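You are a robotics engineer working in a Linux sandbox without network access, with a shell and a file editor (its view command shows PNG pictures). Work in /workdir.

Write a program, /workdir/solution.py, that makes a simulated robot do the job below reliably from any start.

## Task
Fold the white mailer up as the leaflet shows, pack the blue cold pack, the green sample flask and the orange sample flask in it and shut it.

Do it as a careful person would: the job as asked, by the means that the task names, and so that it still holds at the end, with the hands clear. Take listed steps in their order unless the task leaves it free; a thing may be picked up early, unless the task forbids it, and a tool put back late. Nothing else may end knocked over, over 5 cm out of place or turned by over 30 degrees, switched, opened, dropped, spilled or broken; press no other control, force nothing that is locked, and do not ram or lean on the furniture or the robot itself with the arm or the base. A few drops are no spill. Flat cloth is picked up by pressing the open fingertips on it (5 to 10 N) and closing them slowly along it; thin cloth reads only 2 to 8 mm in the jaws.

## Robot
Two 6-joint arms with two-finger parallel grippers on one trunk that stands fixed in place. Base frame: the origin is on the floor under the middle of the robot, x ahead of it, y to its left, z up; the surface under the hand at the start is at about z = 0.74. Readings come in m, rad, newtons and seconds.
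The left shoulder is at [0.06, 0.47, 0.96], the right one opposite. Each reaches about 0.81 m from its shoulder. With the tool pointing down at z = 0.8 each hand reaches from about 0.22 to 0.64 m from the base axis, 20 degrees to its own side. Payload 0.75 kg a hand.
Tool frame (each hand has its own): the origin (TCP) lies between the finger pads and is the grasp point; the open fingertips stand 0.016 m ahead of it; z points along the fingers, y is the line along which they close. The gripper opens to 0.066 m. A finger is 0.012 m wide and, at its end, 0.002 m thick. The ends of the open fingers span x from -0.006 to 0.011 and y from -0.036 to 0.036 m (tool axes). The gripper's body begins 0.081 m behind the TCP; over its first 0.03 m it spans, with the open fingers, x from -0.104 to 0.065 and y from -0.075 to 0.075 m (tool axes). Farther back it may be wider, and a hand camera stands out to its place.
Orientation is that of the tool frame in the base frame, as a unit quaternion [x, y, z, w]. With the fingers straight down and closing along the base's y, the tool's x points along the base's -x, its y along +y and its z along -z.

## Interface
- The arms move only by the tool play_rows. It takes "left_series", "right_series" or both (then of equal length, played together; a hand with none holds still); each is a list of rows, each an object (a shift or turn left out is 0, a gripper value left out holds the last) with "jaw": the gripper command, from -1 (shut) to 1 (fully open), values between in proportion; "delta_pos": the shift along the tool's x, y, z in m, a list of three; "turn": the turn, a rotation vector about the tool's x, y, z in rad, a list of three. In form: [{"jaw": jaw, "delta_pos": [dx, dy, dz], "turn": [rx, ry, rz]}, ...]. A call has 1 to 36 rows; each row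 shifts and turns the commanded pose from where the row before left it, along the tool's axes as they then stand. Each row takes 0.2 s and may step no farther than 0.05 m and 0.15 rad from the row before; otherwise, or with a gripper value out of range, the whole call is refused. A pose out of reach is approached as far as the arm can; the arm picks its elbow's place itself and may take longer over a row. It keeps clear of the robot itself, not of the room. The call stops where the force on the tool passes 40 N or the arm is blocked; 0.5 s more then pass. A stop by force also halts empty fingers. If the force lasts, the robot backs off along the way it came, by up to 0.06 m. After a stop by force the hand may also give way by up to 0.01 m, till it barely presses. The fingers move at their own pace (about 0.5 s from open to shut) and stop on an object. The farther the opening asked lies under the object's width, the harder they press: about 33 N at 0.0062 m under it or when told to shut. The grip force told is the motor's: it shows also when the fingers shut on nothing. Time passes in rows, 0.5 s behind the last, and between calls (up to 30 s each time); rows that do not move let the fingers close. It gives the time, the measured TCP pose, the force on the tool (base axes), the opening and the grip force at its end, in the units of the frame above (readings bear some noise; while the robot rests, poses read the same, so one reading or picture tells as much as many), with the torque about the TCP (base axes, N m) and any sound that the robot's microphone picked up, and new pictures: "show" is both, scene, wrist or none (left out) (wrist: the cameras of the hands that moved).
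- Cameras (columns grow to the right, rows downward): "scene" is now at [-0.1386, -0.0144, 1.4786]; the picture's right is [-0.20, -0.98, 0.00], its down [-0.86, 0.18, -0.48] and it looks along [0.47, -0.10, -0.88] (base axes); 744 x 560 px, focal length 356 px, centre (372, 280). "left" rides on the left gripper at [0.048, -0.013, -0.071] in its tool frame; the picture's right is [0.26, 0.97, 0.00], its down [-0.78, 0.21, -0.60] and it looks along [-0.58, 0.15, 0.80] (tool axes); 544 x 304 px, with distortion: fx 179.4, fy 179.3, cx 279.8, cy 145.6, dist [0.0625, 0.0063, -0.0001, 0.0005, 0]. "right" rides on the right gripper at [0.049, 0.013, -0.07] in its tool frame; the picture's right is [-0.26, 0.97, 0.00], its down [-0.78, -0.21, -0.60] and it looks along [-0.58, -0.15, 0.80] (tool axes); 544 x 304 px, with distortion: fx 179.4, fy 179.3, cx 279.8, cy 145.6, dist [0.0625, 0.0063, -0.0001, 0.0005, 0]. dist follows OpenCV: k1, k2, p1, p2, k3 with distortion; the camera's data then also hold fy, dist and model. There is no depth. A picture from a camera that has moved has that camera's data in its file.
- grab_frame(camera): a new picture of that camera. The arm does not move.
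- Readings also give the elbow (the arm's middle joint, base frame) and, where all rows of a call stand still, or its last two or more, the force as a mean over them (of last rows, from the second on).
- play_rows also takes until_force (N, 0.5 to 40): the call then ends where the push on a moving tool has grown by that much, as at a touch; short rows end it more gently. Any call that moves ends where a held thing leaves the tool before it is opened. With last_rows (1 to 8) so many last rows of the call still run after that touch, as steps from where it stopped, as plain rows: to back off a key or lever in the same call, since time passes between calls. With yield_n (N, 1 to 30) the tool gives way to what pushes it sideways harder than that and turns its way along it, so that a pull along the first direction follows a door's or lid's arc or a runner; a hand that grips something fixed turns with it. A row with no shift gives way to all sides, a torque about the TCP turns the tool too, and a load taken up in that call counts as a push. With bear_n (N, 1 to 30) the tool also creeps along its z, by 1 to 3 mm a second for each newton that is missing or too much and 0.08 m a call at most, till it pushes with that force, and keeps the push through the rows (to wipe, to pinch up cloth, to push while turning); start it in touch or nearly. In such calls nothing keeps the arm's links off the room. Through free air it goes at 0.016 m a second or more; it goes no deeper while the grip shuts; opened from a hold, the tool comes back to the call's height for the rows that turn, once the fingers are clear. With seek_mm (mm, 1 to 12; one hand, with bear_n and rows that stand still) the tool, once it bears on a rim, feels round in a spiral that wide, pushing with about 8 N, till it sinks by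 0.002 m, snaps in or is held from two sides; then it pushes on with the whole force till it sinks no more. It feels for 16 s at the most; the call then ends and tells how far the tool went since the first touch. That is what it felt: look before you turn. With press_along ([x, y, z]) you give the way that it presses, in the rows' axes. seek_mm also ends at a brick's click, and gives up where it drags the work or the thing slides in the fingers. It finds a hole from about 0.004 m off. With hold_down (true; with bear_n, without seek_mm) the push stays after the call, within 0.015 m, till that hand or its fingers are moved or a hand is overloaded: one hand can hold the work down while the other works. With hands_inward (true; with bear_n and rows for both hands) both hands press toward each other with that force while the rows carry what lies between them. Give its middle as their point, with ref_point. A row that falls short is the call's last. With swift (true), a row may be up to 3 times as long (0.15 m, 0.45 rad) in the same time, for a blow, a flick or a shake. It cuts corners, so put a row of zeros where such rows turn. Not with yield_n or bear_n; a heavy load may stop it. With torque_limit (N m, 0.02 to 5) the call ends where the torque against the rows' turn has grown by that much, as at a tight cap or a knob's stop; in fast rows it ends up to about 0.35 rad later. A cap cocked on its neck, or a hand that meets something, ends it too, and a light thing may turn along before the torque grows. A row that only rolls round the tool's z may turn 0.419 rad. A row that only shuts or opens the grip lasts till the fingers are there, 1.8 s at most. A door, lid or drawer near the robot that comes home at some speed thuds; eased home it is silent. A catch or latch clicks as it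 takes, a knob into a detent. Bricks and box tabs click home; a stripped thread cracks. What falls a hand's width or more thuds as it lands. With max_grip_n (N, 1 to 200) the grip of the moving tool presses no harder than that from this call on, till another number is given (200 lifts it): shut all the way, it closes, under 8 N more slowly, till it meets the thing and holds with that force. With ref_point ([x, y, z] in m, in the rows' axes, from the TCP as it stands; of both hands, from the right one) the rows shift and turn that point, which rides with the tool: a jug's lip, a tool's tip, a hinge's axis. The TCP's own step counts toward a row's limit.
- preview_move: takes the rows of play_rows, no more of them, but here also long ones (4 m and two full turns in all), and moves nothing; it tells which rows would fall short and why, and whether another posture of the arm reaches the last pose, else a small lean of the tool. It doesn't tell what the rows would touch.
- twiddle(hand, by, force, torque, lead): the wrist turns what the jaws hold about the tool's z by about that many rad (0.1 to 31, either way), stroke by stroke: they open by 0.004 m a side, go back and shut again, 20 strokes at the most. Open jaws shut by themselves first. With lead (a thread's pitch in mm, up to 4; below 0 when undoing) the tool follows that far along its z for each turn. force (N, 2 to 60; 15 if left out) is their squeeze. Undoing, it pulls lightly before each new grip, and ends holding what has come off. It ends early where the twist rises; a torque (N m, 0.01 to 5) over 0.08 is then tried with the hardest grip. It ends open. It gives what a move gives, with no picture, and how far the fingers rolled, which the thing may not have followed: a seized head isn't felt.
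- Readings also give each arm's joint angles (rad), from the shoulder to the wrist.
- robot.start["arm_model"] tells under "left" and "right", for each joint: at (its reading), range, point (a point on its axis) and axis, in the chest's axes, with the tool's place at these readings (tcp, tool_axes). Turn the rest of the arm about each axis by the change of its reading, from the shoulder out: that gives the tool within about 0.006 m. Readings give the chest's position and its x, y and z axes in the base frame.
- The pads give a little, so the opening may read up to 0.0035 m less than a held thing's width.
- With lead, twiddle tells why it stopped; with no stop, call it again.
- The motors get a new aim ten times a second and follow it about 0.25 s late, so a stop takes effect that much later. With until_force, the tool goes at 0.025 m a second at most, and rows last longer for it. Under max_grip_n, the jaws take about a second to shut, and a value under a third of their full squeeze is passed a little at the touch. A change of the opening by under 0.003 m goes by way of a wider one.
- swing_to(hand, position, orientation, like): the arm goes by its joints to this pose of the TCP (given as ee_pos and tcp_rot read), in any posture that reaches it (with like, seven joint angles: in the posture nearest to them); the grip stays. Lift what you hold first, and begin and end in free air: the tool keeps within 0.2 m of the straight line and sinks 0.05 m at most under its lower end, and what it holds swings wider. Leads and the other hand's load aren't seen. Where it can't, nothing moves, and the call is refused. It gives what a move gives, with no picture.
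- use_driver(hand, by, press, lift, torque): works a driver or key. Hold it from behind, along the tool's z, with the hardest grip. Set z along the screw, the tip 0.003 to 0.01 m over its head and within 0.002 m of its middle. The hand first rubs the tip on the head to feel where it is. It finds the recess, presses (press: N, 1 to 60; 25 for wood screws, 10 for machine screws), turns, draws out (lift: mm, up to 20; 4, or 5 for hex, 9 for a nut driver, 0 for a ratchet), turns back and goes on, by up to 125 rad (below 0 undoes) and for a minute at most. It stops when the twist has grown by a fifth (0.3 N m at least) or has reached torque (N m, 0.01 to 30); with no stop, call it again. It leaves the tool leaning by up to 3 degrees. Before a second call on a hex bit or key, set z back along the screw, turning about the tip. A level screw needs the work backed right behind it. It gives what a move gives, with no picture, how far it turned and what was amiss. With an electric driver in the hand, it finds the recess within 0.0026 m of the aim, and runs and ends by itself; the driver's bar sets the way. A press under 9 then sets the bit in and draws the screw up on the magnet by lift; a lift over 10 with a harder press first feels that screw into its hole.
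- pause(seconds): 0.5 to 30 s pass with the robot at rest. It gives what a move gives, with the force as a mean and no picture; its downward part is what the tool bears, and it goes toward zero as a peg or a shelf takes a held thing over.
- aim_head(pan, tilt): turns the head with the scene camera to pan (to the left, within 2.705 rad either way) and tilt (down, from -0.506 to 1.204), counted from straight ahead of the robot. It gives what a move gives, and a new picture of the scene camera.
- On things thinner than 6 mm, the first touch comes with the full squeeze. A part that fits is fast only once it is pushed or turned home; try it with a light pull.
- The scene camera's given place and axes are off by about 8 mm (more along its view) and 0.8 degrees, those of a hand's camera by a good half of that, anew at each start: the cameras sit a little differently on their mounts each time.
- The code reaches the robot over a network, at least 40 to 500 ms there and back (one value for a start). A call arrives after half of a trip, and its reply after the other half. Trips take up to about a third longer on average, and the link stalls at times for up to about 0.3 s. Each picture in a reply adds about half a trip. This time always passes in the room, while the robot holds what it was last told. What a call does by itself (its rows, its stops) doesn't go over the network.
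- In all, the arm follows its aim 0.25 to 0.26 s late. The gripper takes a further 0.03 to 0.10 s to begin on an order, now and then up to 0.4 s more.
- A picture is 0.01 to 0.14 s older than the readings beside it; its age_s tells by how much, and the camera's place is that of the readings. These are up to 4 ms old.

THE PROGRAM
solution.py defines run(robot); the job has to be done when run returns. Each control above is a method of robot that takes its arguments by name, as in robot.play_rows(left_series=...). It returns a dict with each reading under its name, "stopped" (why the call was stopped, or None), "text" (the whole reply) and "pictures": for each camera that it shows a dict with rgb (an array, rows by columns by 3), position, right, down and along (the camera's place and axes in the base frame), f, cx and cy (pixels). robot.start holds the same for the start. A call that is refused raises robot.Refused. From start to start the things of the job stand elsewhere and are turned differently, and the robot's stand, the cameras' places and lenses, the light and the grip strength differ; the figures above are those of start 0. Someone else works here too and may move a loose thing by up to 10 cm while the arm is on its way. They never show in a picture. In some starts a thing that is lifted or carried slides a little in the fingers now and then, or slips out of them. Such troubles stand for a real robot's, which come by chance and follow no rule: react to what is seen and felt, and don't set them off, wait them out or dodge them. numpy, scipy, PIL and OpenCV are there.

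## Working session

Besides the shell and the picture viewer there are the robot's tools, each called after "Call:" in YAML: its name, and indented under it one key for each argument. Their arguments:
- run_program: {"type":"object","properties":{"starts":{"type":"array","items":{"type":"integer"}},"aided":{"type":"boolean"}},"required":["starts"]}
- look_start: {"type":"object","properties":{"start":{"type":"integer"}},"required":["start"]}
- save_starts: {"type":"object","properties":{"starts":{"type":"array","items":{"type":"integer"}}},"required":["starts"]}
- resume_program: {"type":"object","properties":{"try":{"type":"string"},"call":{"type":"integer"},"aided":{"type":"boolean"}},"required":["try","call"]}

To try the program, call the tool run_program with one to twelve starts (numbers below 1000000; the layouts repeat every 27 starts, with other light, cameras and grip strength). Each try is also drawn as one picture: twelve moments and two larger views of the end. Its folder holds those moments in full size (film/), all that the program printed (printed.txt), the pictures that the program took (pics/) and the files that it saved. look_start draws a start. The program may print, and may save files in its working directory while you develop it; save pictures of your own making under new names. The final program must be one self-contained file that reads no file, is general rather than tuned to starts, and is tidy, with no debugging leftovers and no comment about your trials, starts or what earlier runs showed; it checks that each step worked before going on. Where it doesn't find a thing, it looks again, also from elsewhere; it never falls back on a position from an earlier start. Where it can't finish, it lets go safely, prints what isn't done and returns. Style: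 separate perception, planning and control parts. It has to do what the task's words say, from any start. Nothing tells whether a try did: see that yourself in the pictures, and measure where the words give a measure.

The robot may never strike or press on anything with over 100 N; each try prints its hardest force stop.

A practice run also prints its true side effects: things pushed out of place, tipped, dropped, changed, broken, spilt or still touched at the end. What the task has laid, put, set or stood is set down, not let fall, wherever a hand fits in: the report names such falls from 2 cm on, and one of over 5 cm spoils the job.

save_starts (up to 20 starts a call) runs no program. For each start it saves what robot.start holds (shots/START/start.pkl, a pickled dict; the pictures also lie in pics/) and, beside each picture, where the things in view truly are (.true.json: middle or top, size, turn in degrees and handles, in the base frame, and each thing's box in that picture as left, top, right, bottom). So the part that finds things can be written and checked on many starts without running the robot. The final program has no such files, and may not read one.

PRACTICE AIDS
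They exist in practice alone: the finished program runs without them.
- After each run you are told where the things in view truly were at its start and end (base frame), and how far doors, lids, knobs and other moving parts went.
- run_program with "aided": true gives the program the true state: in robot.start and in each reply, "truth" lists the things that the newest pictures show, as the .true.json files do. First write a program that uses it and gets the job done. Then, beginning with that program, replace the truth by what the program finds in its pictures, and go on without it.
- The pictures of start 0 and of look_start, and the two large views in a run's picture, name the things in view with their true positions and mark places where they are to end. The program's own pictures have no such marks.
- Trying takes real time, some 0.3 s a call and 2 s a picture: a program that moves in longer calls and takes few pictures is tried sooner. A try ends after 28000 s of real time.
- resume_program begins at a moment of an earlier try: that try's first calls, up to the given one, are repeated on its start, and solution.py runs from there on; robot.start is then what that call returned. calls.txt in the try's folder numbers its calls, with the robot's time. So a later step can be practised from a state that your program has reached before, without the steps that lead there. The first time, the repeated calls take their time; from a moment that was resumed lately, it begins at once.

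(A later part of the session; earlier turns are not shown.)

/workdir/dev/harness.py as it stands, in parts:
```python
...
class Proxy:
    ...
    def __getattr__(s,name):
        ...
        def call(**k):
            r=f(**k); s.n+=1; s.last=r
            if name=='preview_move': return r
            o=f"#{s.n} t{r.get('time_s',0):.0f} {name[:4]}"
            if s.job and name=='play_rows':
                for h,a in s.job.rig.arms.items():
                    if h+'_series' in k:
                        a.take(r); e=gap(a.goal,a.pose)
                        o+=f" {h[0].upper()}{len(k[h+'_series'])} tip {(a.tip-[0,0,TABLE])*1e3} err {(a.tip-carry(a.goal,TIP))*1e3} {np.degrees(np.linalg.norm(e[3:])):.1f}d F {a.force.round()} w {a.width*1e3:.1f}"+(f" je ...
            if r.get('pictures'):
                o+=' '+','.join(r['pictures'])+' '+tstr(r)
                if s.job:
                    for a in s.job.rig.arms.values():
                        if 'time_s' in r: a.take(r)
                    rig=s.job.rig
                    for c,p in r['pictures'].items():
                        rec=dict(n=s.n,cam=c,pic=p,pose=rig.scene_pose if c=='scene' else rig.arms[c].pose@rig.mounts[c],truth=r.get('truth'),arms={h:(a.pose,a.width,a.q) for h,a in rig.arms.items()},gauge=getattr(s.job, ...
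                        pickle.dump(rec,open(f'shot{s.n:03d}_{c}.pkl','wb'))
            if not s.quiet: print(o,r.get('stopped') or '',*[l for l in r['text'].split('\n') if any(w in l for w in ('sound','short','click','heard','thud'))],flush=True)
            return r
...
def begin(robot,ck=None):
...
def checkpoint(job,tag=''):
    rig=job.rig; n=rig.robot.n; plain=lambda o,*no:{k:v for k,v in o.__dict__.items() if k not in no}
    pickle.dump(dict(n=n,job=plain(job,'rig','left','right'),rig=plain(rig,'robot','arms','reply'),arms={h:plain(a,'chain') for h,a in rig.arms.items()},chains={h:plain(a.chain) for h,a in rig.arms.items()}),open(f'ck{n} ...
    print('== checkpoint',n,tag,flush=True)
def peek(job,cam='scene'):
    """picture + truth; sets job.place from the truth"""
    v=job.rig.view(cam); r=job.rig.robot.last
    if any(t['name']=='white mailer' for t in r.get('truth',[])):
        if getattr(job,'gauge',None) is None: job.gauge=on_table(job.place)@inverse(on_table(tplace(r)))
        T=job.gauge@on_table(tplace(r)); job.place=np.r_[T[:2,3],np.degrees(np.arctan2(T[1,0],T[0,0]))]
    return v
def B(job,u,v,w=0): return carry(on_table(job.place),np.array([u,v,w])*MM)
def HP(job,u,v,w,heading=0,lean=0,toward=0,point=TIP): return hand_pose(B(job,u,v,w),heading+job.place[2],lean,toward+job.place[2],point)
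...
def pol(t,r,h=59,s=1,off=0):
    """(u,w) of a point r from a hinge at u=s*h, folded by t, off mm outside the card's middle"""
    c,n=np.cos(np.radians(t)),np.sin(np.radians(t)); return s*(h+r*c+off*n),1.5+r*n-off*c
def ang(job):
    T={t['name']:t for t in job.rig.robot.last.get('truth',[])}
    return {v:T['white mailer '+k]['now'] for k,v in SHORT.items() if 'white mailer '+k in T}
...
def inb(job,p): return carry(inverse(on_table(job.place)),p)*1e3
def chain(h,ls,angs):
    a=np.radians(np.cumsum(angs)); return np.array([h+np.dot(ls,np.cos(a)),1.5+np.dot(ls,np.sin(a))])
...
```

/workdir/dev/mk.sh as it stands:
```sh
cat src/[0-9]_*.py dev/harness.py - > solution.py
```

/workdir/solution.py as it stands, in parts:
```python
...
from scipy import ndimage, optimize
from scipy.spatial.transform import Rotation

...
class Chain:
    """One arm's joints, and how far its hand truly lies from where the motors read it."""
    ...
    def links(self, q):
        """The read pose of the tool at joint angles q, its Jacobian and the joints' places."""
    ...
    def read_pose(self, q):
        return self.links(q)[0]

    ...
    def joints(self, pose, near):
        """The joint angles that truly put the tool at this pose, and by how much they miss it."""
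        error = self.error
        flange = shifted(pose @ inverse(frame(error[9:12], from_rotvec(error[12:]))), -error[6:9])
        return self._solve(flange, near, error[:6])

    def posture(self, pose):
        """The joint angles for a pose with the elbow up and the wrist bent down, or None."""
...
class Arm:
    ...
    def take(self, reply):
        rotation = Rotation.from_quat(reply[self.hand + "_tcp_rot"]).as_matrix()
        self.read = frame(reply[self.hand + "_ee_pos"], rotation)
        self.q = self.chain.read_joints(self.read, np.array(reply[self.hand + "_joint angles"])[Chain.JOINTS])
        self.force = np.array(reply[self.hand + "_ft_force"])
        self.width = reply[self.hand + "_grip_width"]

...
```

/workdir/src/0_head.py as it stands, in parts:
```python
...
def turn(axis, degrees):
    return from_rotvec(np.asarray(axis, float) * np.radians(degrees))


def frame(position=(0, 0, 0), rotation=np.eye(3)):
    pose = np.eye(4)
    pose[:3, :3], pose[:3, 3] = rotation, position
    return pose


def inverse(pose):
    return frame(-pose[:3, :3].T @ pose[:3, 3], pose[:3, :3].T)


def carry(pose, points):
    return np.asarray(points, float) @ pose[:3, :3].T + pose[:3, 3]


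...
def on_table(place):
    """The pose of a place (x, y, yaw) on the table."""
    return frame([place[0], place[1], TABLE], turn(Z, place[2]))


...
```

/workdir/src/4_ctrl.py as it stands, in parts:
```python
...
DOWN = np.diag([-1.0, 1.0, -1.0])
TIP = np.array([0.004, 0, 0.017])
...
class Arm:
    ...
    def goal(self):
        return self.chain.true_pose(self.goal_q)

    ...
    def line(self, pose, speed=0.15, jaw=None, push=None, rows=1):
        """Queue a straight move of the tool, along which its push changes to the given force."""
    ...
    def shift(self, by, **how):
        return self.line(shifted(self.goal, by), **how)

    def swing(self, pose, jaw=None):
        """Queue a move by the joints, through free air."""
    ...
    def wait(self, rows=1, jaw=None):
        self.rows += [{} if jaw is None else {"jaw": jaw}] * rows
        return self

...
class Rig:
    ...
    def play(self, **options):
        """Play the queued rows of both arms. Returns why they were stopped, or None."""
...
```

View /workdir/tmp/a.png

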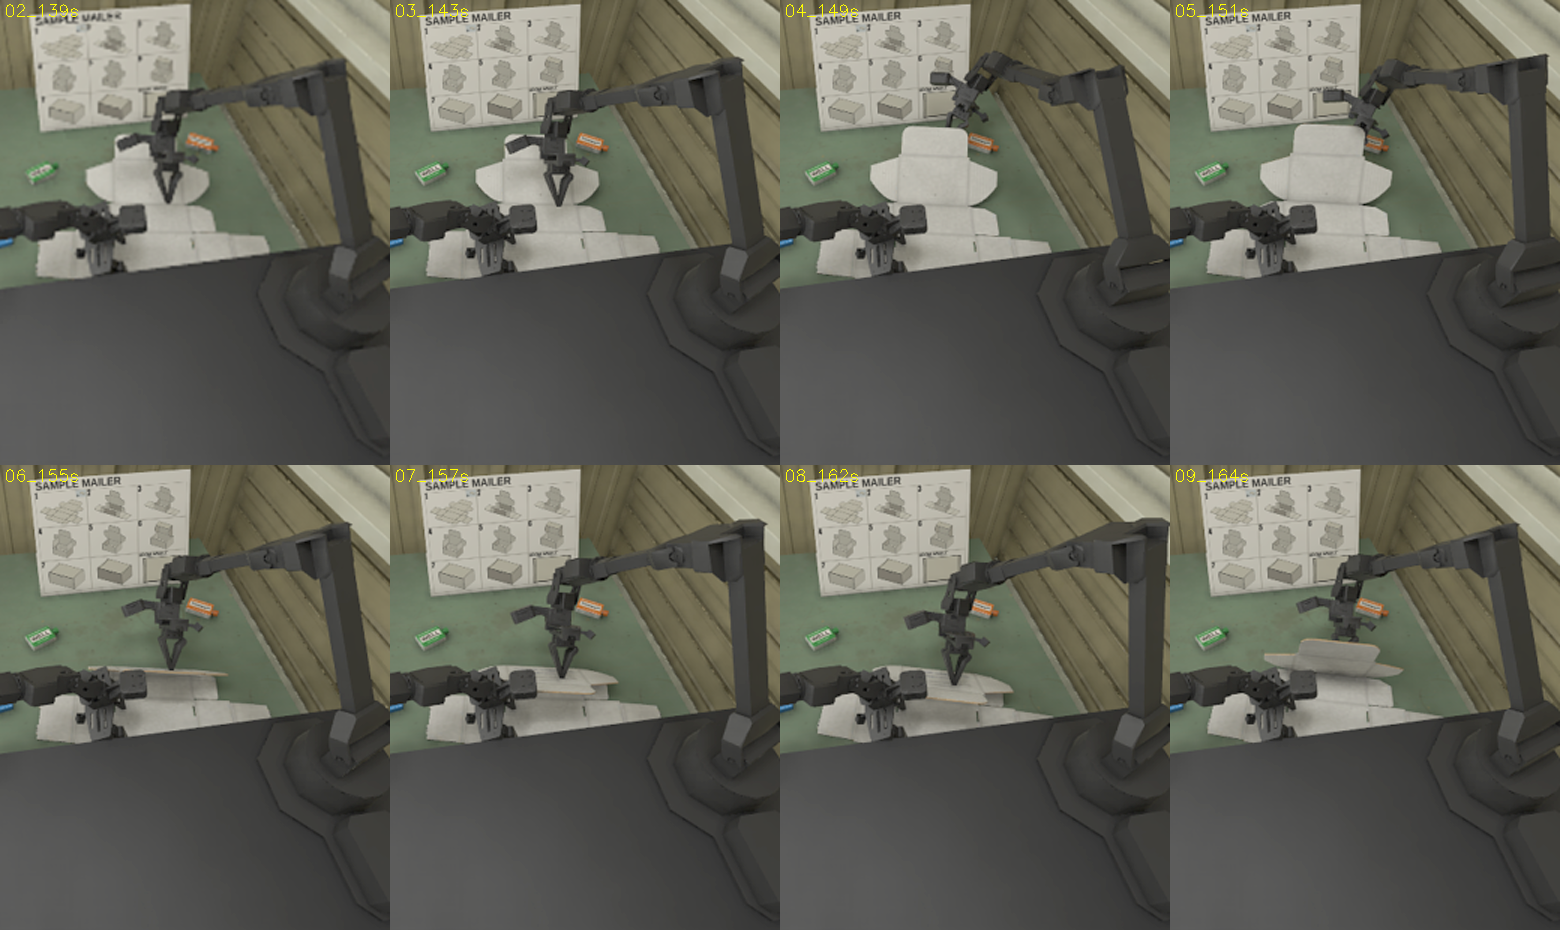

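```bash
cd /workdir; sh dev/mk.sh <<'E'
def run(robot):
    job=begin(robot,'/workdir/runs/027_start13/ck155.pkl'); rig=job.rig; L,R=job.left,job.right; rig.robot.quiet=True
    def rep(tag='',pt=TIP,cam='scene',play=True):
        s=play and rig.play(); F=R.force; peek(job,cam); a=ang(job)
        print(tag,s or '','place',job.place*[1e3,1e3,1],'tip',inb(job,carry(R.pose,pt)),'goal',inb(job,carry(R.goal,pt)),[a.get(k) for k in('B','lid','flap','Rw','RBe')],F.round(),flush=True)
    L.shift(O,push=O).shift(.02*Z).line(HP(job,0,205,20,90,20,-90)).line(HP(job,0,205,3,90,20,-90),.05).shift(O,push=-20*Z,rows=2) if False else None
    L.shift(O,push=O).shift(.02*Z).line(HP(job,0,215,20,-90,35,-90)).line(HP(job,0,215,3,-90,35,-90),.05).shift(O,push=-20*Z,rows=2); rep()
    def go(t,lean=30,r=85,sp=.15):
        u,w=pol(t,r,h=134,off=4); R.line(HP(job,u,-10,w,90,lean,180),sp)
    R.line(HP(job,230,-10,75,90,30,180)); go(60)
    for top,dwell in ((120,0),(120,10),(138,0),(138,0),(138,10),(150,0),(160,0),(170,0),(178,0),(178,10)):
        ts=[t for t in (80,100,120,140,160) if t<top]
        for t in ts+[top]: go(t,min(30,max(0,150-t)))
        rep('top')
        if dwell: rig.robot.pause(seconds=dwell); rep(' dwell',play=False)
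        for t in ts[::-1]+[60]: go(t,min(30,max(0,150-t)))
        rep('   rest')
    checkpoint(job)
E
```

```text
(no output)
```

Call:
resume_program:
  try: "027_start13"
  call: 155
  aided: true

```text
start 13: the program ran to its end; ended at 289 s after 48 calls; force stops 3, the hardest at 74 N; side effects: sample box left front ear is still touched; sample box lid is still touched; sample box flap is still touched; sample box right dust is still touched; picture: runs/028_start13/film.png
truly, at the start (base frame, m): white mailer middle [0.295, -0.243, 0.741], turned -92.0 degrees; blue cold pack middle [0.355, 0.093, 0.748], turned 11.0 degrees; white mailer inside top [0.299, -0.243, 0.743], turned -92.0 degrees; green sample flask middle [0.508, -0.024, 0.749], turned -65.0 degrees; orange sample flask middle [0.545, -0.453, 0.749], turned -124.0 degrees; white mailer right back ear middle [0.386, -0.362, 0.741], turned to 0.0 degrees (shut 90.0, open 0.0); white mailer right lid wing middle [0.482, -0.359, 0.741], turned to 0.0 degrees (shut 90.0, open 0.0); white mailer left inner wall middle [0.303, -0.031, 0.741], turned to 0.0 degrees (shut 90.0, open 0.0); white mailer left wall top middle [0.301, -0.071, 0.741], turned to 0.0 degrees (shut 90.0, open 0.0); white mailer left outer wall middle [0.3, -0.112, 0.741], turned to -0.0 degrees (shut 90.0, open 0.0); white mailer right wall top middle [0.289, -0.414, 0.741], turned to 0.0 degrees (shut 90.0, open 0.0); white mailer right outer wall middle [0.291, -0.374, 0.741], turned to -0.0 degrees (shut 90.0, open 0.0); white mailer right inner wall middle [0.288, -0.455, 0.741], turned to 0.0 degrees (shut 90.0, open 0.0); white mailer back wall middle [0.392, -0.246, 0.741], turned to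 -0.0 degrees (shut 90.0, open 0.0); white mailer lid middle [0.487, -0.249, 0.741], turned to -0.0 degrees (shut 90.0, open 0.0); white mailer left front ear middle [0.204, -0.123, 0.741], turned to -0.0 degrees (shut 90.0, open 0.0)
truly, at the end (base frame, m): white mailer middle [0.143, -0.213, 0.742], turned -111.0 degrees; blue cold pack middle [0.355, 0.093, 0.748], turned 11.0 degrees; green sample flask middle [0.508, -0.024, 0.749], turned -65.0 degrees; orange sample flask middle [0.545, -0.453, 0.749], turned -124.0 degrees; white mailer lid middle [0.235, -0.248, 0.787], turned to 127.8 degrees (shut 90.0, open 0.0); white mailer back wall middle [0.233, -0.247, 0.741], turned to 0.9 degrees (shut 90.0, open 0.0); white mailer tuck flap middle [0.18, -0.227, 0.856], turned to 6.4 degrees (shut 90.0, open 0.0); white mailer left inner wall middle [0.217, -0.014, 0.743], turned to -0.1 degrees (shut 90.0, open 0.0); white mailer left wall top middle [0.203, -0.052, 0.743], turned to -0.3 degrees (shut 90.0, open 0.0); white mailer left lid wing middle [0.276, -0.146, 0.788], turned to -5.9 degrees (shut 90.0, open 0.0); white mailer left back ear middle [0.273, -0.137, 0.742], turned to 0.5 degrees (shut 90.0, open 0.0); white mailer right lid wing middle [0.2, -0.352, 0.789], turned to -8.9 degrees (shut 90.0, open 0.0); white mailer left outer wall middle [0.189, -0.09, 0.743], turned to 0.2 degrees (shut 90.0, open 0.0); white mailer right back ear middle [0.191, -0.355, 0.742], turned to 0.4 degrees (shut 90.0, open 0.0); white mailer right outer wall middle [0.096, -0.335, 0.742], turned to 0.0 degrees (shut 90.0, open 0.0); white mailer front wall middle [0.053, -0.179, 0.744], turned to -0.2 degrees (shut 90.0, open 0.0)
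truly, parts that move: white mailer right back ear turns from 90 (shut) to 0 (open) degrees: 0 at the start, 0 to 0.4 on the way, 0.4 at the end; white mailer right lid wing turns from 90 (shut) to 0 (open) degrees: 0 at the start, -12.2 to 0 on the way, -8.9 at the end; white mailer left inner wall turns from 90 (shut) to 0 (open) degrees: 0 at the start, -0.1 to 0.5 on the way, -0.1 at the end; white mailer left wall top turns from 90 (shut) to 0 (open) degrees: 0 at the start, -0.5 to 0.4 on the way, -0.3 at the end; white mailer left outer wall turns from 90 (shut) to 0 (open) degrees: -0 at the start, -0 to 0.2 on the way, 0.2 at the end; white mailer right wall top turns from 90 (shut) to 0 (open) degrees: 0 at the start, -0.2 to 0 on the way, -0.2 at the end; white mailer right outer wall turns from 90 (shut) to 0 (open) degrees: -0 at the start, -0 to 0.1 on the way, 0 at the end; white mailer right inner wall turns from 90 (shut) to 0 (open) degrees: 0 at the start, 0 to 0 on the way, 0 at the end
```

```bash
cd /workdir; cat $(ls -d runs/* | tail -1)/log.txt
```

```text
  place [ 236.3 -243.7  -20.2] tip [324.4 -25.4  59.2] goal [327.8 -28.2  60. ] [2.3, 77.1, -7.5, -1.2, None] [ 3.  1. -2.]
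top  place [ 236.4 -243.6  -20.3] tip [97.4 -9.5 78.1] goal [ 94.9 -10.   77.1] [7.6, 111.7, -7.5, -1.2, 0.4] [ 9.  3. -4.]
   rest  place [ 236.  -243.5  -20.5] tip [180.   -8.2  74.3] goal [180.4  -9.4  73.1] [0.6, 79.0, -7.5, -1.2, 0.4] [-8. -2.  2.]
top  place [ 236.  -243.5  -20.5] tip [97.2 -9.  77.1] goal [ 95.  -10.   77.1] [7.4, 112.6, -7.5, -1.2, 0.4] [ 9.  2. -4.]
 dwell  place [ 235.5 -243.4  -20.8] tip [97.7 -8.4 77.1] goal [95.5 -9.5 77.1] [7.4, 112.6, -7.5, -1.2, 0.4] [ 9.  2. -4.]
   rest  place [ 235.5 -243.1  -20.7] tip [178.8  -9.2  73.9] goal [180.1 -10.4  73.1] [0.1, 80.0, -7.5, -1.2, 0.4] [-9. -3.  2.]
top  place [ 235.4 -243.3  -20.3] tip [76.7 -9.2 63.3] goal [ 73.5 -10.3  61.4] [8.0, 130.3, -7.6, -1.2, 0.4] [ 7.  2. -4.]
   rest  place [ 235.1 -243.   -20.2] tip [179.6 -10.1  73.3] goal [180.4 -10.3  73.1] [0.2, 79.9, -7.6, -1.2, 0.4] [-8. -1.  2.]
top  place [ 235.1 -243.   -20.2] tip [77.2 -9.1 63.2] goal [ 73.5 -10.   61.4] [7.9, 130.6, -7.7, -1.2, 0.4] [ 8.  2. -2.]
   rest  place [ 234.6 -242.8  -20.5] tip [178.6  -8.   73.1] goal [180.5  -9.   73.1] [-0.1, 80.7, -7.7, -1.2, 0.4] [-7. -1.  2.]
top  place [ 234.5 -242.4  -20.8] tip [76.9 -9.9 63.4] goal [ 73.8 -10.1  61.4] [8.1, 130.5, -7.6, -1.2, 0.4] [ 7.  2. -3.]
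 dwell  place [ 234.5 -242.4  -20.8] tip [76.9 -9.9 63.4] goal [ 73.8 -10.1  61.4] [8.1, 130.4, -7.6, -1.2, 0.4] [ 7.  2. -3.]
   rest  place [ 234.5 -242.4  -20.8] tip [178.7  -9.5  73.6] goal [180.  -10.   73.1] [0.0, 80.0, -7.6, -1.2, 0.4] [-8. -1.  3.]
top  place [ 234.5 -242.4  -20.8] tip [ 70.8 -10.4  54.3] goal [ 62.4 -10.   47.5] [8.1, 138.4, -7.7, -5.1, 0.4] [ 6. -2.  8.]
   rest  place [ 234.5 -242.4  -20.8] tip [179.5 -10.8  73. ] goal [180.  -10.   73.1] [0.4, 80.0, -7.7, -1.2, 0.4] [-8. -2.  2.]
top  place [ 234.1 -242.3  -20.9] tip [ 77.5 -10.1  47.4] goal [55.9 -9.8 34.3] [0.0, 142.0, -7.7, -9.3, 0.4] [  7. -10.  34.]
   rest  place [ 233.7 -242.1  -21.2] tip [180.5  -8.7  73.7] goal [180.5  -9.   73.1] [0.9, 79.5, -7.7, -2.0, 0.4] [-8. -2.  2.]
top stopped in row 10 (right hand): the force on the tool passed its limit at 50 N (the readings are from after the stop); the commanded pose is now the measured one place [ 233.7 -242.1  -21.2] tip [80.5 -6.9 47.9] goal [80.5 -6.9 47.9] [0.8, 139.9, -7.7, -11.2, 0.3] [-0. -2.  5.]
   rest  place [ 223.6 -239.1  -23.3] tip [185.7  -5.1  68.4] goal [190.7  -2.3  73.1] [0.2, 80.5, -7.6, -2.1, 0.3] [-9. -2.  3.]
top stopped in row 10 (right hand): the force on the tool passed its limit at 74 N (the readings are from after the stop); the commanded pose is now the measured one place [ 212.6 -236.3  -26. ] tip [84.9 -2.8 44. ] goal [84.9 -2.8 44. ] [0.2, 140.0, -7.8, -12.2, 0.3] [ 2. -1.  4.]
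   rest  place [ 189.7 -222.4  -32.3] tip [201.9   8.   68.4] goal [206.8  10.4  73.1] [4.3, 82.4, -9.0, -2.1, 0.3] [-8. -1.  1.]
top stopped in row 10 (right hand): the force on the tool passed its limit at 48 N (the readings are from after the stop); the commanded pose is now the measured one place [ 149.3 -211.3  -20.9] tip [117.5  -6.2  28.5] goal [117.5  -6.2  28.5] [1.2, 126.9, 8.4, -8.5, 0.4] [ 3. -0. -2.]
 dwell  place [ 149.5 -211.5  -20.7] tip [117.1  -6.3  28.5] goal [117.1  -6.3  28.5] [1.6, 126.9, 6.2, -7.5, 0.4] [ 3. -0. -2.]
   rest  place [ 148.2 -211.5  -20.5] tip [103.2  -2.6  44.6] goal [181.2 -10.3  73.1] [0.9, 127.8, 6.4, -8.9, 0.4] [28. -9.  6.]
== checkpoint 203 
```

```bash
cd /workdir; sh dev/mk.sh <<'E'
def run(robot):
    job=begin(robot,'/workdir/runs/027_start13/ck155.pkl'); rig=job.rig; L,R=job.left,job.right; rig.robot.quiet=True
    def rep(tag='',pt=TIP,cam='scene',play=True):
        s=play and rig.play(); F=R.force; peek(job,cam); a=ang(job)
        print(tag,s or '','place',job.place*[1e3,1e3,1],'tip',inb(job,carry(R.pose,pt)),'goal',inb(job,carry(R.goal,pt)),[a.get(k) for k in('B','lid','flap','Rw','RBe')],F.round(),R.width,flush=True)
        assert not s
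    L.shift(O,push=O).shift(.03*Z).line(HP(job,0,215,40,-90,35,-90))
    R.line(HP(job,300,0,215,90,5,180),jaw=0.3).line(HP(job,185,0,210,90,18,180)).line(HP(job,166,0,152,90,18,180),.08).wait(3,jaw=-1); rep('grip')
    R.line(on_table([.34,-.2,0])@inverse(on_table(job.place))@R.goal,.08).wait(3,jaw=0.3); rep('moved')
    R.line(HP(job,185,0,215,90,18,180)).line(HP(job,250,0,215,90,0,180),jaw=-1).line(HP(job,225,-10,75,90,20,180))
    L.line(HP(job,-10,215,20,-90,35,-90)).line(HP(job,-10,215,3,-90,35,-90),.05).shift(O,push=-15*Z,rows=2); rep('ready')
    def go(t,lean=30,r=85,sp=.15):
        u,w=pol(t,r,h=134,off=4); R.line(HP(job,u,-10,w,90,lean,180),sp)
    for top,dwell in ((138,0),(138,10),(150,0),(160,0),(168,0),(175,0),(175,10)):
        ts=[t for t in (70,100,120,140,160) if t<top]
        for t in ts+[top]: go(t,min(30,max(0,150-t)))
        rep('top')
        if dwell: rig.robot.pause(seconds=dwell); rep(' dwell',play=False)
        for t in ts[::-1]+[45]: go(t,min(30,max(0,150-t)))
        rep('   rest')
    checkpoint(job)
E
```

```text
(no output)
```

Call:
resume_program:
  try: "027_start13"
  call: 155
  aided: true

```text
start 13: the program crashed; ended at 210 s after 4 calls; force stops 0; side effects: none; picture: runs/029_start13/film.png
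truly, at the start (base frame, m): white mailer middle [0.295, -0.243, 0.741], turned -92.0 degrees; blue cold pack middle [0.355, 0.093, 0.748], turned 11.0 degrees; white mailer inside top [0.299, -0.243, 0.743], turned -92.0 degrees; green sample flask middle [0.508, -0.024, 0.749], turned -65.0 degrees; orange sample flask middle [0.545, -0.453, 0.749], turned -124.0 degrees; white mailer right back ear middle [0.386, -0.362, 0.741], turned to 0.0 degrees (shut 90.0, open 0.0); white mailer right lid wing middle [0.482, -0.359, 0.741], turned to 0.0 degrees (shut 90.0, open 0.0); white mailer left inner wall middle [0.303, -0.031, 0.741], turned to 0.0 degrees (shut 90.0, open 0.0); white mailer left wall top middle [0.301, -0.071, 0.741], turned to 0.0 degrees (shut 90.0, open 0.0); white mailer left outer wall middle [0.3, -0.112, 0.741], turned to -0.0 degrees (shut 90.0, open 0.0); white mailer right wall top middle [0.289, -0.414, 0.741], turned to 0.0 degrees (shut 90.0, open 0.0); white mailer right outer wall middle [0.291, -0.374, 0.741], turned to -0.0 degrees (shut 90.0, open 0.0); white mailer right inner wall middle [0.288, -0.455, 0.741], turned to 0.0 degrees (shut 90.0, open 0.0); white mailer back wall middle [0.392, -0.246, 0.741], turned to -0.0 degrees (shut 90.0, open 0.0); white mailer lid middle [0.487, -0.249, 0.741], turned to -0.0 degrees (shut 90.0, open 0.0); white mailer left front ear middle [0.204, -0.123, 0.741], turned to -0.0 degrees (shut 90.0, open 0.0)
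truly, at the end (base frame, m): white mailer middle [0.323, -0.205, 0.741], turned -91.0 degrees; blue cold pack middle [0.355, 0.093, 0.748], turned 11.0 degrees; white mailer inside top [0.327, -0.205, 0.743], turned -91.0 degrees; green sample flask middle [0.508, -0.024, 0.749], turned -65.0 degrees; orange sample flask middle [0.545, -0.453, 0.749], turned -124.0 degrees; white mailer tuck flap middle [0.492, -0.209, 0.89], turned to -6.8 degrees (shut 90.0, open 0.0); white mailer left wall top middle [0.327, -0.033, 0.742], turned to 0.4 degrees (shut 90.0, open 0.0); white mailer left inner wall middle [0.328, 0.007, 0.742], turned to -0.0 degrees (shut 90.0, open 0.0); white mailer left outer wall middle [0.327, -0.074, 0.742], turned to 0.1 degrees (shut 90.0, open 0.0); white mailer left front ear middle [0.231, -0.087, 0.742], turned to 0.1 degrees (shut 90.0, open 0.0); white mailer lid middle [0.469, -0.209, 0.802], turned to 74.9 degrees (shut 90.0, open 0.0); white mailer left back ear middle [0.421, -0.091, 0.744], turned to 0.2 degrees (shut 90.0, open 0.0); white mailer left lid wing middle [0.474, -0.099, 0.801], turned to -6.2 degrees (shut 90.0, open 0.0); white mailer right lid wing middle [0.467, -0.319, 0.802], turned to -1.2 degrees (shut 90.0, open 0.0); white mailer back wall middle [0.42, -0.207, 0.744], turned to 3.4 degrees (shut 90.0, open 0.0); white mailer front wall middle [0.227, -0.203, 0.742], turned to 0.3 degrees (shut 90.0, open 0.0)
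truly, parts that move: white mailer right back ear turns from 90 (shut) to 0 (open) degrees: 0 at the start, 0 to 0.4 on the way, 0.4 at the end; white mailer right lid wing turns from 90 (shut) to 0 (open) degrees: 0 at the start, -1.2 to 0 on the way, -1.2 at the end; white mailer left inner wall turns from 90 (shut) to 0 (open) degrees: 0 at the start, 0 to 0 on the way, -0 at the end; white mailer left wall top turns from 90 (shut) to 0 (open) degrees: 0 at the start, 0 to 0.4 on the way, 0.4 at the end; white mailer left outer wall turns from 90 (shut) to 0 (open) degrees: -0 at the start, -0 to 0.1 on the way, 0.1 at the end; white mailer right wall top turns from 90 (shut) to 0 (open) degrees: 0 at the start, 0 to 0 on the way, 0 at the end; white mailer right outer wall turns from 90 (shut) to 0 (open) degrees: -0 at the start, -0 to -0 on the way, -0 at the end; white mailer right inner wall turns from 90 (shut) to 0 (open) degrees: 0 at the start, 0 to 0 on the way, 0 at the end
Traceback (most recent call last):
  File "solution.py", line 725, in run
    R.line(HP(job,185,0,215,90,18,180)).line(HP(job,250,0,215,90,0,180),jaw=-1).line(HP(job,225,-10,75,90,20,180))
    ~~~~~~^^^^^^^^^^^^^^^^^^^^^^^^^^^^^
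  File "solution.py", line 489, in line
    raise Trouble(f"the {self.hand} hand cannot reach {pose[:3, 3].round(3)}")
<run_path>.Trouble: the right hand cannot reach [ 0.5 -0.2  1. ]
```

```bash
cd /workdir; cat $(ls -d runs/* | tail -1)/log.txt
```

```text
grip  place [ 236.1 -244.   -20.2] tip [163.7   2.3 150.4] goal [164.2   2.8 152. ] [2.8, 77.8, -7.7, -1.2, 0.4] [ 3. -1.  2.] 0.0017
moved  place [ 328.9 -203.5   -1.5] tip [175.1  10.7 150.8] goal [175.1  10.7 152. ] [3.4, 74.9, -6.8, -1.2, None] [-17. -10.  -2.] 0.043
```

```bash
cd /workdir; cat > dev/dry.py <<'E'
"""kinematic dry run of solution.py from a checkpoint: catches errors and unreachable poses"""
import sys,os,traceback,pickle,re,numpy as np
os.makedirs('/workdir/tmp/dry',exist_ok=True); os.chdir('/workdir/tmp/dry')
src=open('/workdir/solution.py').read(); G={'__name__':'sol','DRY':True}; exec(compile(src,'solution.py','exec'),G)
out=sys.stdout
class Fake:
    class Refused(Exception): pass
    def __init__(s): s.start={}; s.q=None; s.t=0; s.w={'left':.066,'right':.066}; s.pics=pickle.load(open('/workdir/shots/13/start.pkl','rb'))['pictures']
    def reply(s,pics=()):
        r={'time_s':s.t,'stopped':None,'text':'','pictures':{c:s.pics[c] for c in pics}}
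        for h,a in s.job.rig.arms.items():
            P=a.chain.read_pose(a.goal_q); q=np.zeros(7); q[[0,1,3,4,5,6]]=a.goal_q
            r.update({h+'_ee_pos':P[:3,3],h+'_tcp_rot':G['Rotation'].from_matrix(P[:3,:3]).as_quat(),h+'_joint angles':q,h+'_ft_force':[0,0,0],h+'_grip_width':s.w[h]})
        return r
    def play_rows(s,**k):
        for h in ('left','right'):
            for r in k.get(h+'_series',[]):
                if 'jaw' in r: s.w[h]=(r['jaw']+1)*.033
        s.t+=.2*len(k.get('left_series') or k['right_series'])+.7; return s.reply()
    def pause(s,seconds): s.t+=seconds; return s.reply()
    def grab_frame(s,camera): return {'pictures':{camera:s.pics[camera]},'text':''}
f=Fake(); b=G['begin']
def begin(robot,ck=None):
    f.job=b(robot,ck); return f.job
G['begin']=begin
try: G['run'](f); print('dry ok, sim s',round(f.t),file=out)
except Exception: print(''.join(traceback.format_exc().splitlines(True)[-7:]),file=out)
E
cat > dev/mk.sh <<'E'
cat src/[0-9]_*.py dev/harness.py - > solution.py
[ "$1" = n ] || python3 dev/dry.py
E
cat > dev/l.sh <<'E'
cat $(ls -d /workdir/runs/* | tail -1)/log.txt
E
sed -n '/^def run/,$p' solution.py | sed 's/\[.34,-.2,0\]/[.325,-.22,0]/; s/R.line(HP(job,185,0,215,90,18,180)).line(HP(job,250,0,215,90,0,180),jaw=-1).line(HP(job,225,-10,75,90,20,180))/R.line(HP(job,180,0,205,90,8,180)).line(HP(job,235,0,205,90,0,180),jaw=-1).line(HP(job,215,-10,75,90,15,180))/' > tmp/e.py; sh dev/mk.sh < tmp/e.py
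```

```text
dry ok, sim s 68
```

Call:
resume_program:
  try: "027_start13"
  call: 155
  aided: true

```text
start 13: the program ran to its end; ended at 280 s after 38 calls; force stops 0; side effects: sample box left inner is still touched; picture: runs/030_start13/film.png
truly, at the start (base frame, m): white mailer middle [0.295, -0.243, 0.741], turned -92.0 degrees; blue cold pack middle [0.355, 0.093, 0.748], turned 11.0 degrees; white mailer inside top [0.299, -0.243, 0.743], turned -92.0 degrees; green sample flask middle [0.508, -0.024, 0.749], turned -65.0 degrees; orange sample flask middle [0.545, -0.453, 0.749], turned -124.0 degrees; white mailer right back ear middle [0.386, -0.362, 0.741], turned to 0.0 degrees (shut 90.0, open 0.0); white mailer right lid wing middle [0.482, -0.359, 0.741], turned to 0.0 degrees (shut 90.0, open 0.0); white mailer left inner wall middle [0.303, -0.031, 0.741], turned to 0.0 degrees (shut 90.0, open 0.0); white mailer left wall top middle [0.301, -0.071, 0.741], turned to 0.0 degrees (shut 90.0, open 0.0); white mailer left outer wall middle [0.3, -0.112, 0.741], turned to -0.0 degrees (shut 90.0, open 0.0); white mailer right wall top middle [0.289, -0.414, 0.741], turned to 0.0 degrees (shut 90.0, open 0.0); white mailer right outer wall middle [0.291, -0.374, 0.741], turned to -0.0 degrees (shut 90.0, open 0.0); white mailer right inner wall middle [0.288, -0.455, 0.741], turned to 0.0 degrees (shut 90.0, open 0.0); white mailer back wall middle [0.392, -0.246, 0.741], turned to -0.0 degrees (shut 90.0, open 0.0); white mailer lid middle [0.487, -0.249, 0.741], turned to -0.0 degrees (shut 90.0, open 0.0); white mailer left front ear middle [0.204, -0.123, 0.741], turned to -0.0 degrees (shut 90.0, open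 0.0)
truly, at the end (base frame, m): white mailer middle [0.28, -0.226, 0.741], turned -98.0 degrees; blue cold pack middle [0.355, 0.093, 0.748], turned 11.0 degrees; white mailer inside top [0.284, -0.226, 0.743], turned -98.0 degrees; green sample flask middle [0.508, -0.024, 0.749], turned -65.0 degrees; orange sample flask middle [0.545, -0.453, 0.749], turned -124.0 degrees; white mailer left inner wall middle [0.311, -0.016, 0.741], turned to 0.0 degrees (shut 90.0, open 0.0); white mailer left wall top middle [0.305, -0.056, 0.741], turned to -0.0 degrees (shut 90.0, open 0.0); white mailer left outer wall middle [0.299, -0.096, 0.741], turned to 0.0 degrees (shut 90.0, open 0.0); white mailer tuck flap middle [0.424, -0.247, 0.896], turned to -6.5 degrees (shut 90.0, open 0.0); white mailer lid middle [0.415, -0.246, 0.805], turned to 82.4 degrees (shut 90.0, open 0.0); white mailer left front ear middle [0.203, -0.097, 0.742], turned to 0.1 degrees (shut 90.0, open 0.0); white mailer left back ear middle [0.391, -0.124, 0.745], turned to 0.3 degrees (shut 90.0, open 0.0); white mailer right lid wing middle [0.4, -0.355, 0.805], turned to -1.6 degrees (shut 90.0, open 0.0); white mailer left lid wing middle [0.434, -0.137, 0.804], turned to -5.8 degrees (shut 90.0, open 0.0); white mailer back wall middle [0.375, -0.24, 0.745], turned to 4.7 degrees (shut 90.0, open 0.0); white mailer right back ear middle [0.357, -0.355, 0.745], turned to 0.5 degrees (shut 90.0, open 0.0)
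truly, parts that move: white mailer right back ear turns from 90 (shut) to 0 (open) degrees: 0 at the start, 0 to 0.5 on the way, 0.5 at the end; white mailer right lid wing turns from 90 (shut) to 0 (open) degrees: 0 at the start, -12.6 to 0 on the way, -1.6 at the end; white mailer left inner wall turns from 90 (shut) to 0 (open) degrees: 0 at the start, 0 to 0.6 on the way, 0 at the end; white mailer left wall top turns from 90 (shut) to 0 (open) degrees: 0 at the start, -0.6 to 0.4 on the way, -0 at the end; white mailer left outer wall turns from 90 (shut) to 0 (open) degrees: -0 at the start, -0 to 0.2 on the way, 0 at the end; white mailer right wall top turns from 90 (shut) to 0 (open) degrees: 0 at the start, 0 to 0 on the way, 0 at the end; white mailer right outer wall turns from 90 (shut) to 0 (open) degrees: -0 at the start, -0 to -0 on the way, -0 at the end; white mailer right inner wall turns from 90 (shut) to 0 (open) degrees: 0 at the start, 0 to 0 on the way, 0 at the end
```

```bash
sh /workdir/dev/l.sh
```

```text
grip  place [ 235.5 -244.   -20.1] tip [164.    2.3 150. ] goal [164.8   2.6 152. ] [2.6, 77.7, -7.7, -1.2, 0.4] [ 3. -0.  2.] 0.0017
moved  place [ 313.7 -222.8   -1.6] tip [175.5  10.1 151. ] goal [175.9  10.1 152. ] [3.4, 75.1, -7.0, -1.2, None] [-15.  -8.  -2.] 0.043
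ready  place [ 312.7 -222.1   -2.2] tip [215.6  -6.6  76.3] goal [216.1  -8.1  75. ] [-0.1, 78.4, -7.0, -1.2, 0.4] [-15.  -5.   3.] 0.0001
top  place [ 310.5 -222.4   -2.5] tip [77.6 -9.9 62. ] goal [75.7 -9.3 61.3] [7.8, 131.1, -7.8, -1.2, 0.4] [10.  4. -2.] 0.0001
   rest  place [ 310.5 -222.4   -2.5] tip [197.2  -8.6  61.2] goal [196.9 -10.   58.8] [-0.1, 75.2, -9.9, -1.2, 0.4] [-14.  -6.   4.] 0.0001
top  place [ 306.6 -222.3   -3.7] tip [80.5 -9.8 61.9] goal [77.6 -8.4 61.3] [7.8, 129.4, -8.3, -1.2, 0.4] [ 9.  3. -2.] 0.0001
 dwell  place [ 306.5 -222.4   -3.2] tip [ 80.5 -10.3  61.9] goal [77.7 -8.8 61.3] [7.8, 129.3, -8.2, -1.2, 0.4] [ 9.  3. -2.] 0.0001
   rest  place [ 306.  -222.4   -3.4] tip [200.7  -7.   66.1] goal [197.4  -9.3  58.8] [-0.1, 77.5, -15.7, -1.2, 0.4] [-12.  -4.   9.] 0.0001
top  place [ 305.6 -222.3   -3.7] tip [ 72.  -10.5  54.9] goal [62.9 -9.8 47.5] [7.9, 137.6, -7.8, -4.1, 0.4] [8. 2. 5.] 0.0001
   rest  place [ 305.6 -222.3   -3.7] tip [199.4  -7.3  66.3] goal [196.9 -10.   58.8] [-0.1, 77.5, -14.8, -1.2, 0.4] [-12.  -4.   8.] 0.0001
top  place [ 303.5 -222.9   -3.8] tip [ 75.2 -10.1  51.9] goal [57.5 -9.1 34.3] [3.4, 139.3, -7.9, -6.3, 0.4] [ 9. -1. 13.] 0.0001
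   rest  place [ 303.1 -222.8   -4. ] tip [199.3  -6.9  65.9] goal [197.4  -9.2  58.8] [-0.1, 78.3, -16.7, -1.1, 0.4] [-11.  -5.   8.] 0.0001
top  place [ 302.6 -222.7   -4.2] tip [80.2 -9.7 47.1] goal [52.2 -9.9 23.1] [-0.0, 141.4, -7.9, -9.6, 0.4] [ 7. -6. 30.] 0.0001
   rest  place [ 301.2 -223.    -4.3] tip [200.9  -6.1  65.5] goal [198.3  -9.2  58.8] [-0.1, 77.1, -15.5, -1.8, 0.4] [-12.  -4.   9.] 0.0001
top  place [ 299.7 -223.2   -4.8] tip [83.7 -6.9 43.8] goal [51.3 -9.3 12.9] [-0.0, 139.9, -7.9, -12.6, 0.5] [ 6. -7. 37.] 0.0001
   rest  place [ 298.1 -223.3   -5.3] tip [228.   -9.5 104.2] goal [198.6  -8.   58.8] [4.7, 82.4, -6.8, -1.5, 0.5] [-19.  -6.   0.] 0.0001
top  place [ 295.1 -223.7   -5.9] tip [91.3 -3.9 50.2] goal [52.7 -8.7 12.9] [5.2, 133.2, -8.0, -1.6, 0.5] [2. 0. 3.] 0.0001
 dwell  place [ 289.8 -223.5   -7.3] tip [96.7 -1.2 50.2] goal [58.2 -7.  12.9] [5.9, 131.7, -7.3, -1.6, 0.5] [2. 0. 3.] 0.0001
   rest  place [ 285.5 -223.7   -8.5] tip [230.6  -4.7 102.8] goal [201.3  -5.   58.8] [4.7, 82.4, -6.5, -1.6, 0.5] [-16.  -4.  -0.] 0.0001
== checkpoint 193 
```

```bash
cd /workdir; cat >> dev/harness.py <<'E'
def reporter(job,arm,keys,other=None):
    rig=job.rig; rig.robot.quiet=True
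    def rep(tag='',pt=TIP,cam='scene',play=True,a=arm,keys=keys,**opt):
        s=play and rig.play(**opt); F=a.force; t=rig.reply.get('text',''); peek(job,cam); A=ang(job)
        print(f'#{rig.robot.n}',tag,s or '','pl',job.place*[1e3,1e3,1],'tip',inb(job,carry(a.pose,pt)),'goal',inb(job,carry(a.goal,pt)),' '.join(f'{k}={A.get(k)}' for k in keys),'F',F.round(),f'w{a.width*1e3:.0f}',*[l for l in t.split('\n') if any(w in l for w in ('sound','short','click','heard','thud'))],flush=True)
        assert not s
    return rep
def rolled(job,u,v,w,heading,lu,lv,point=TIP):
    """fingers lean by lu toward -u, then by lv toward +v"""
    Rm=turn(Z,job.place[2])@turn(X,lv)@turn(Y,lu)@turn(Z,heading)@DOWN
    return frame(B(job,u,v,w)-Rm@point,Rm)
E
sh dev/mk.sh <<'E'
def run(robot):
    job=begin(robot,'/workdir/runs/018_start13/ck40.pkl'); rig=job.rig; L,R=job.left,job.right
    rep=reporter(job,R,('B','lid','flap'))
    L.shift(O,push=O).shift(.05*Z).swing(HP(job,5,160,60,90,28,-90)).line(HP(job,5,160,15,90,28,-90)).line(HP(job,5,160,3,90,28,-90),.05).shift(O,push=-15*Z,rows=2)
    A=np.array([-.001,-.034,.017]); Bp=np.array([-.005,.034,-.010]); Bt=np.array([-.001,.034,.017])
    R.shift(.03*Z).line(rolled(job,330,50,30,186,5,0,A),jaw=1).line(rolled(job,328,50,8,186,5,0,A),.05); rep('ready',A)
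    print(R.goal[:3,:3], inb(job,carry(R.goal,Bt)))
    R.line(rolled(job,328,50,0,186,5,0,A),.05).shift(O,push=-2*Z).line(rolled(job,313,50,0,186,5,0,A),.04); rep('touch',A)
    R.line(rolled(job,310,52,8,186,5,3,A),push=O).line(rolled(job,308,52,22,186,5,14,A)).line(rolled(job,306,52,38,186,5,28,A)); rep('lifted',A)
    R.line(rolled(job,313,52,40,174,8,28,A)); rep('B',Bp)
    for t,r,lu,lv in ((15,254,10,28),(25,253,12,28),(35,252,15,25),(50,248,20,20),(70,245,25,10),(90,243,25,0),(110,243,15,0),(125,243,0,0),(135,243,0,0),(143,243,0,0)):
        u,w=pol(t,r); R.line(rolled(job,u,0,w,174,lu,lv,Bp)); rep(t,Bp)
    for t in (120,100,80,60):
        u,w=pol(t,255); R.line(rolled(job,u,0,w,174,15,0,Bp))
    rep('rest',Bp)
    checkpoint(job)
E
```

```text
         ~~~~~~~~^^^
  File "solution.py", line 735, in run
    R.line(rolled(job,310,52,8,186,5,3,A),push=O).line(rolled(job,308,52,22,186,5,14,A)).line(rolled(job,306,52,38,186,5,28,A)); rep('lifted',A)
    ~~~~~~~~~~~~~~~~~~~~~~~~~~~~~~~~~~~~~~~~~~~~~~~~~~~~~~~~~~~~~~~~~~~~~~~~~~~~~~~~~~~~~~~~~^^^^^^^^^^^^^^^^^^^^^^^^^^^^^^^^^^
  File "solution.py", line 489, in line
    raise Trouble(f"the {self.hand} hand cannot reach {pose[:3, 3].round(3)}")
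sol.Trouble: the right hand cannot reach [ 0.6 -0.3  0.8]
```

```bash
cd /workdir; cat > tmp/r1.py <<'E'
import sys,pickle,numpy as np
G={}; exec(open('/workdir/solution.py').read(),G); globals().update(G)
class J: pass
job=J(); job.place=np.array([.26,-.237,-5.8])
st=pickle.load(open('/workdir/shots/13/start.pkl','rb')); ch=Chain(st,'right'); print(ch.limits.T)
A=np.array([-.001,-.034,.017])
q=ch.posture(rolled(job,328,50,8,186,5,0,A)); print(np.degrees(q))
for h,lv in ((186,0),(186,14),(186,28),(174,28)):
    q,m=ch.joints(rolled(job,306,52,38,h,5,lv,A),q); print(h,lv,np.degrees(q),m*1e3)
E
python3 tmp/r1.py
```

```text
[[-3.1 -1.8  0.  -3.1 -1.8 -3.1]
 [ 3.1  1.2  3.1  3.1  2.2  3.1]]AttributeError: 'NoneType' object has no attribute 'degrees'

The above exception was the direct cause of the following exception:

Traceback (most recent call last):
  File "/workdir/tmp/r1.py", line 7, in <module>
    q=ch.posture(rolled(job,328,50,8,186,5,0,A)); print(np.degrees(q))
                                                        ~~~~~~~~~~^^^
TypeError: loop of ufunc does not support argument 0 of type NoneType which has no callable degrees method
```

```bash
cd /workdir; cat > tmp/r1.py <<'E'
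import sys,pickle,numpy as np
G={}; exec(open('/workdir/solution.py').read(),G); globals().update(G)
class J: pass
job=J(); job.place=np.array([.26,-.237,-5.8])
st=pickle.load(open('/workdir/shots/13/start.pkl','rb')); ch=Chain(st,'right'); print(ch.limits.T.round(3).tolist())
A=np.array([-.001,-.034,.017])
q=ch.posture(rolled(job,250,50,8,170,5,0,A)); print(np.degrees(q))
for h,lu,lv in ((186,0,0),(186,5,0),(186,5,14),(186,5,28),(174,8,28),(174,0,28)):
    q,m=ch.joints(rolled(job,306,52,38,h,lu,lv,A),q); print(h,lu,lv,np.degrees(q),m*1e3, ch.links(q)[2][4])
E
python3 tmp/r1.py
```

```text
[[-3.054, -1.815, 0.035, -3.054, -1.833, -3.054], [3.054, 1.222, 3.107, 3.054, 2.199, 3.054]]
[  25.6   46.8   74.9    2.9   62.6 -140.1]
186 0 0 [  23.3   52.3   57.5   -0.    70.1 -157. ] 0.0005323197515159826 [ 0.6 -0.3  1. ]
186 5 0 [  22.4   56.8   48.9    2.4   78.7 -158.4] 0.020340469439089445 [ 0.6 -0.3  1. ]
186 5 14 [  17.7   52.4   60.6   16.1   66.9 -169.5] 0.0013948858410932567 [ 0.6 -0.3  1. ]
186 5 28 [  13.1   51.6   67.8   32.7   60.5 -175. ] 34.11037891160709 [ 0.6 -0.3  1. ]
174 8 28 [  13.    52.5   66.1   32.6   64.2 -172.5] 0.00048172655109838863 [ 0.6 -0.3  1. ]
174 0 28 [  14.    47.    77.    34.5   51.3 -175. ] 0.33215476722769166 [ 0.6 -0.3  1. ]
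```

```bash
cd /workdir; sh dev/mk.sh <<'E'
def run(robot):
    job=begin(robot,'/workdir/runs/018_start13/ck40.pkl'); rig=job.rig; L,R=job.left,job.right
    rep=reporter(job,R,('B','lid','flap'))
    L.shift(O,push=O).shift(.05*Z).swing(HP(job,5,160,60,90,28,-90)).line(HP(job,5,160,15,90,28,-90)).line(HP(job,5,160,3,90,28,-90),.05).shift(O,push=-15*Z,rows=2)
    A=np.array([.009,.034,.017]); Bp=np.array([.014,-.034,-.010]); Bt=np.array([.009,-.034,.017])
    R.line(HP(job,290,20,50,90)).line(rolled(job,290,50,50,6,0,0,A),jaw=1).line(rolled(job,325,50,30,6,0,0,A)).line(rolled(job,325,50,8,6,0,0,A),.05); rep('ready',A)
    print(inb(job,carry(R.goal,Bt)))
    R.line(rolled(job,325,50,0,6,0,0,A),.05).shift(O,push=-2*Z).line(rolled(job,313,50,0,6,0,0,A),.04); rep('touch',A)
    R.line(rolled(job,311,52,8,6,1,3,A),push=O).line(rolled(job,309,52,22,6,3,14,A)).line(rolled(job,307,52,38,6,5,28,A)); rep('lifted',A)
    R.line(rolled(job,316,52,40,-6,8,28,A)); rep('B',Bp)
    for t,r,lu,lv in ((15,254,10,28),(25,253,12,28),(35,252,15,25),(50,248,20,20),(70,245,25,10),(90,243,25,0),(110,243,15,0),(125,243,0,0),(135,243,0,0),(143,243,0,0)):
        u,w=pol(t,r); R.line(rolled(job,u,0,w,-6,lu,lv,Bp)); rep(t,Bp)
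    for t in (120,100,80,60):
        u,w=pol(t,255); R.line(rolled(job,u,0,w,-6,15,0,Bp))
    rep('rest',Bp)
    checkpoint(job)
E
```

```text
dry ok, sim s 27
```

Call:
resume_program:
  try: "018_start13"
  call: 40
  aided: true

```text
start 13: the program ran to its end; ended at 109 s after 30 calls; force stops 0; side effects: sample box left side is still touched; sample box left roll is still touched; picture: runs/031_start13/film.png
truly, at the start (base frame, m): white mailer middle [0.295, -0.243, 0.741], turned -92.0 degrees; blue cold pack middle [0.355, 0.093, 0.748], turned 11.0 degrees; white mailer inside top [0.299, -0.243, 0.743], turned -92.0 degrees; green sample flask middle [0.508, -0.024, 0.749], turned -65.0 degrees; orange sample flask middle [0.545, -0.453, 0.749], turned -124.0 degrees; white mailer right back ear middle [0.386, -0.362, 0.741], turned to 0.0 degrees (shut 90.0, open 0.0); white mailer right lid wing middle [0.482, -0.359, 0.741], turned to 0.0 degrees (shut 90.0, open 0.0); white mailer left inner wall middle [0.303, -0.031, 0.741], turned to 0.0 degrees (shut 90.0, open 0.0); white mailer left wall top middle [0.301, -0.071, 0.741], turned to 0.0 degrees (shut 90.0, open 0.0); white mailer left outer wall middle [0.3, -0.112, 0.741], turned to -0.0 degrees (shut 90.0, open 0.0); white mailer right wall top middle [0.289, -0.414, 0.741], turned to 0.0 degrees (shut 90.0, open 0.0); white mailer right outer wall middle [0.291, -0.374, 0.741], turned to -0.0 degrees (shut 90.0, open 0.0); white mailer right inner wall middle [0.288, -0.455, 0.741], turned to 0.0 degrees (shut 90.0, open 0.0); white mailer back wall middle [0.392, -0.246, 0.741], turned to -0.0 degrees (shut 90.0, open 0.0); white mailer lid middle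 [0.487, -0.249, 0.741], turned to -0.0 degrees (shut 90.0, open 0.0); white mailer left front ear middle [0.204, -0.123, 0.741], turned to -0.0 degrees (shut 90.0, open 0.0)
truly, at the end (base frame, m): white mailer middle [0.247, -0.239, 0.742], turned -98.0 degrees; blue cold pack middle [0.355, 0.093, 0.748], turned 11.0 degrees; white mailer inside top [0.251, -0.24, 0.743], turned -98.0 degrees; green sample flask middle [0.508, -0.024, 0.749], turned -65.0 degrees; orange sample flask middle [0.545, -0.453, 0.749], turned -124.0 degrees; white mailer left wall top middle [0.271, -0.069, 0.741], turned to 1.0 degrees (shut 90.0, open 0.0); white mailer left inner wall middle [0.277, -0.029, 0.742], turned to 0.0 degrees (shut 90.0, open 0.0); white mailer left outer wall middle [0.265, -0.109, 0.741], turned to -0.1 degrees (shut 90.0, open 0.0); white mailer left back ear middle [0.357, -0.137, 0.742], turned to 0.0 degrees (shut 90.0, open 0.0); white mailer left front ear middle [0.169, -0.11, 0.742], turned to 0.0 degrees (shut 90.0, open 0.0); white mailer back wall middle [0.342, -0.253, 0.742], turned to -0.1 degrees (shut 90.0, open 0.0); white mailer left lid wing middle [0.451, -0.157, 0.742], turned to 0.4 degrees (shut 90.0, open 0.0); white mailer front wall middle [0.152, -0.225, 0.742], turned to 0.0 degrees (shut 90.0, open 0.0); white mailer lid middle [0.436, -0.266, 0.742], turned to 0.0 degrees (shut 90.0, open 0.0); white mailer tuck flap middle [0.527, -0.279, 0.742], turned to 0.7 degrees (shut 90.0, open 0.0); white mailer right lid wing middle [0.42, -0.375, 0.742], turned to 0.3 degrees (shut 90.0, open 0.0)
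truly, parts that move: white mailer right back ear turns from 90 (shut) to 0 (open) degrees: 0 at the start, 0 to 0 on the way, 0 at the end; white mailer right lid wing turns from 90 (shut) to 0 (open) degrees: 0 at the start, 0 to 0.3 on the way, 0.3 at the end; white mailer left inner wall turns from 90 (shut) to 0 (open) degrees: 0 at the start, 0 to 0 on the way, 0 at the end; white mailer left wall top turns from 90 (shut) to 0 (open) degrees: 0 at the start, 0 to 1 on the way, 1 at the end; white mailer left outer wall turns from 90 (shut) to 0 (open) degrees: -0 at the start, -0.1 to -0 on the way, -0.1 at the end; white mailer right wall top turns from 90 (shut) to 0 (open) degrees: 0 at the start, 0 to 0 on the way, 0 at the end; white mailer right outer wall turns from 90 (shut) to 0 (open) degrees: -0 at the start, -0 to -0 on the way, 0 at the end; white mailer right inner wall turns from 90 (shut) to 0 (open) degrees: 0 at the start, 0 to 0 on the way, 0 at the end
```

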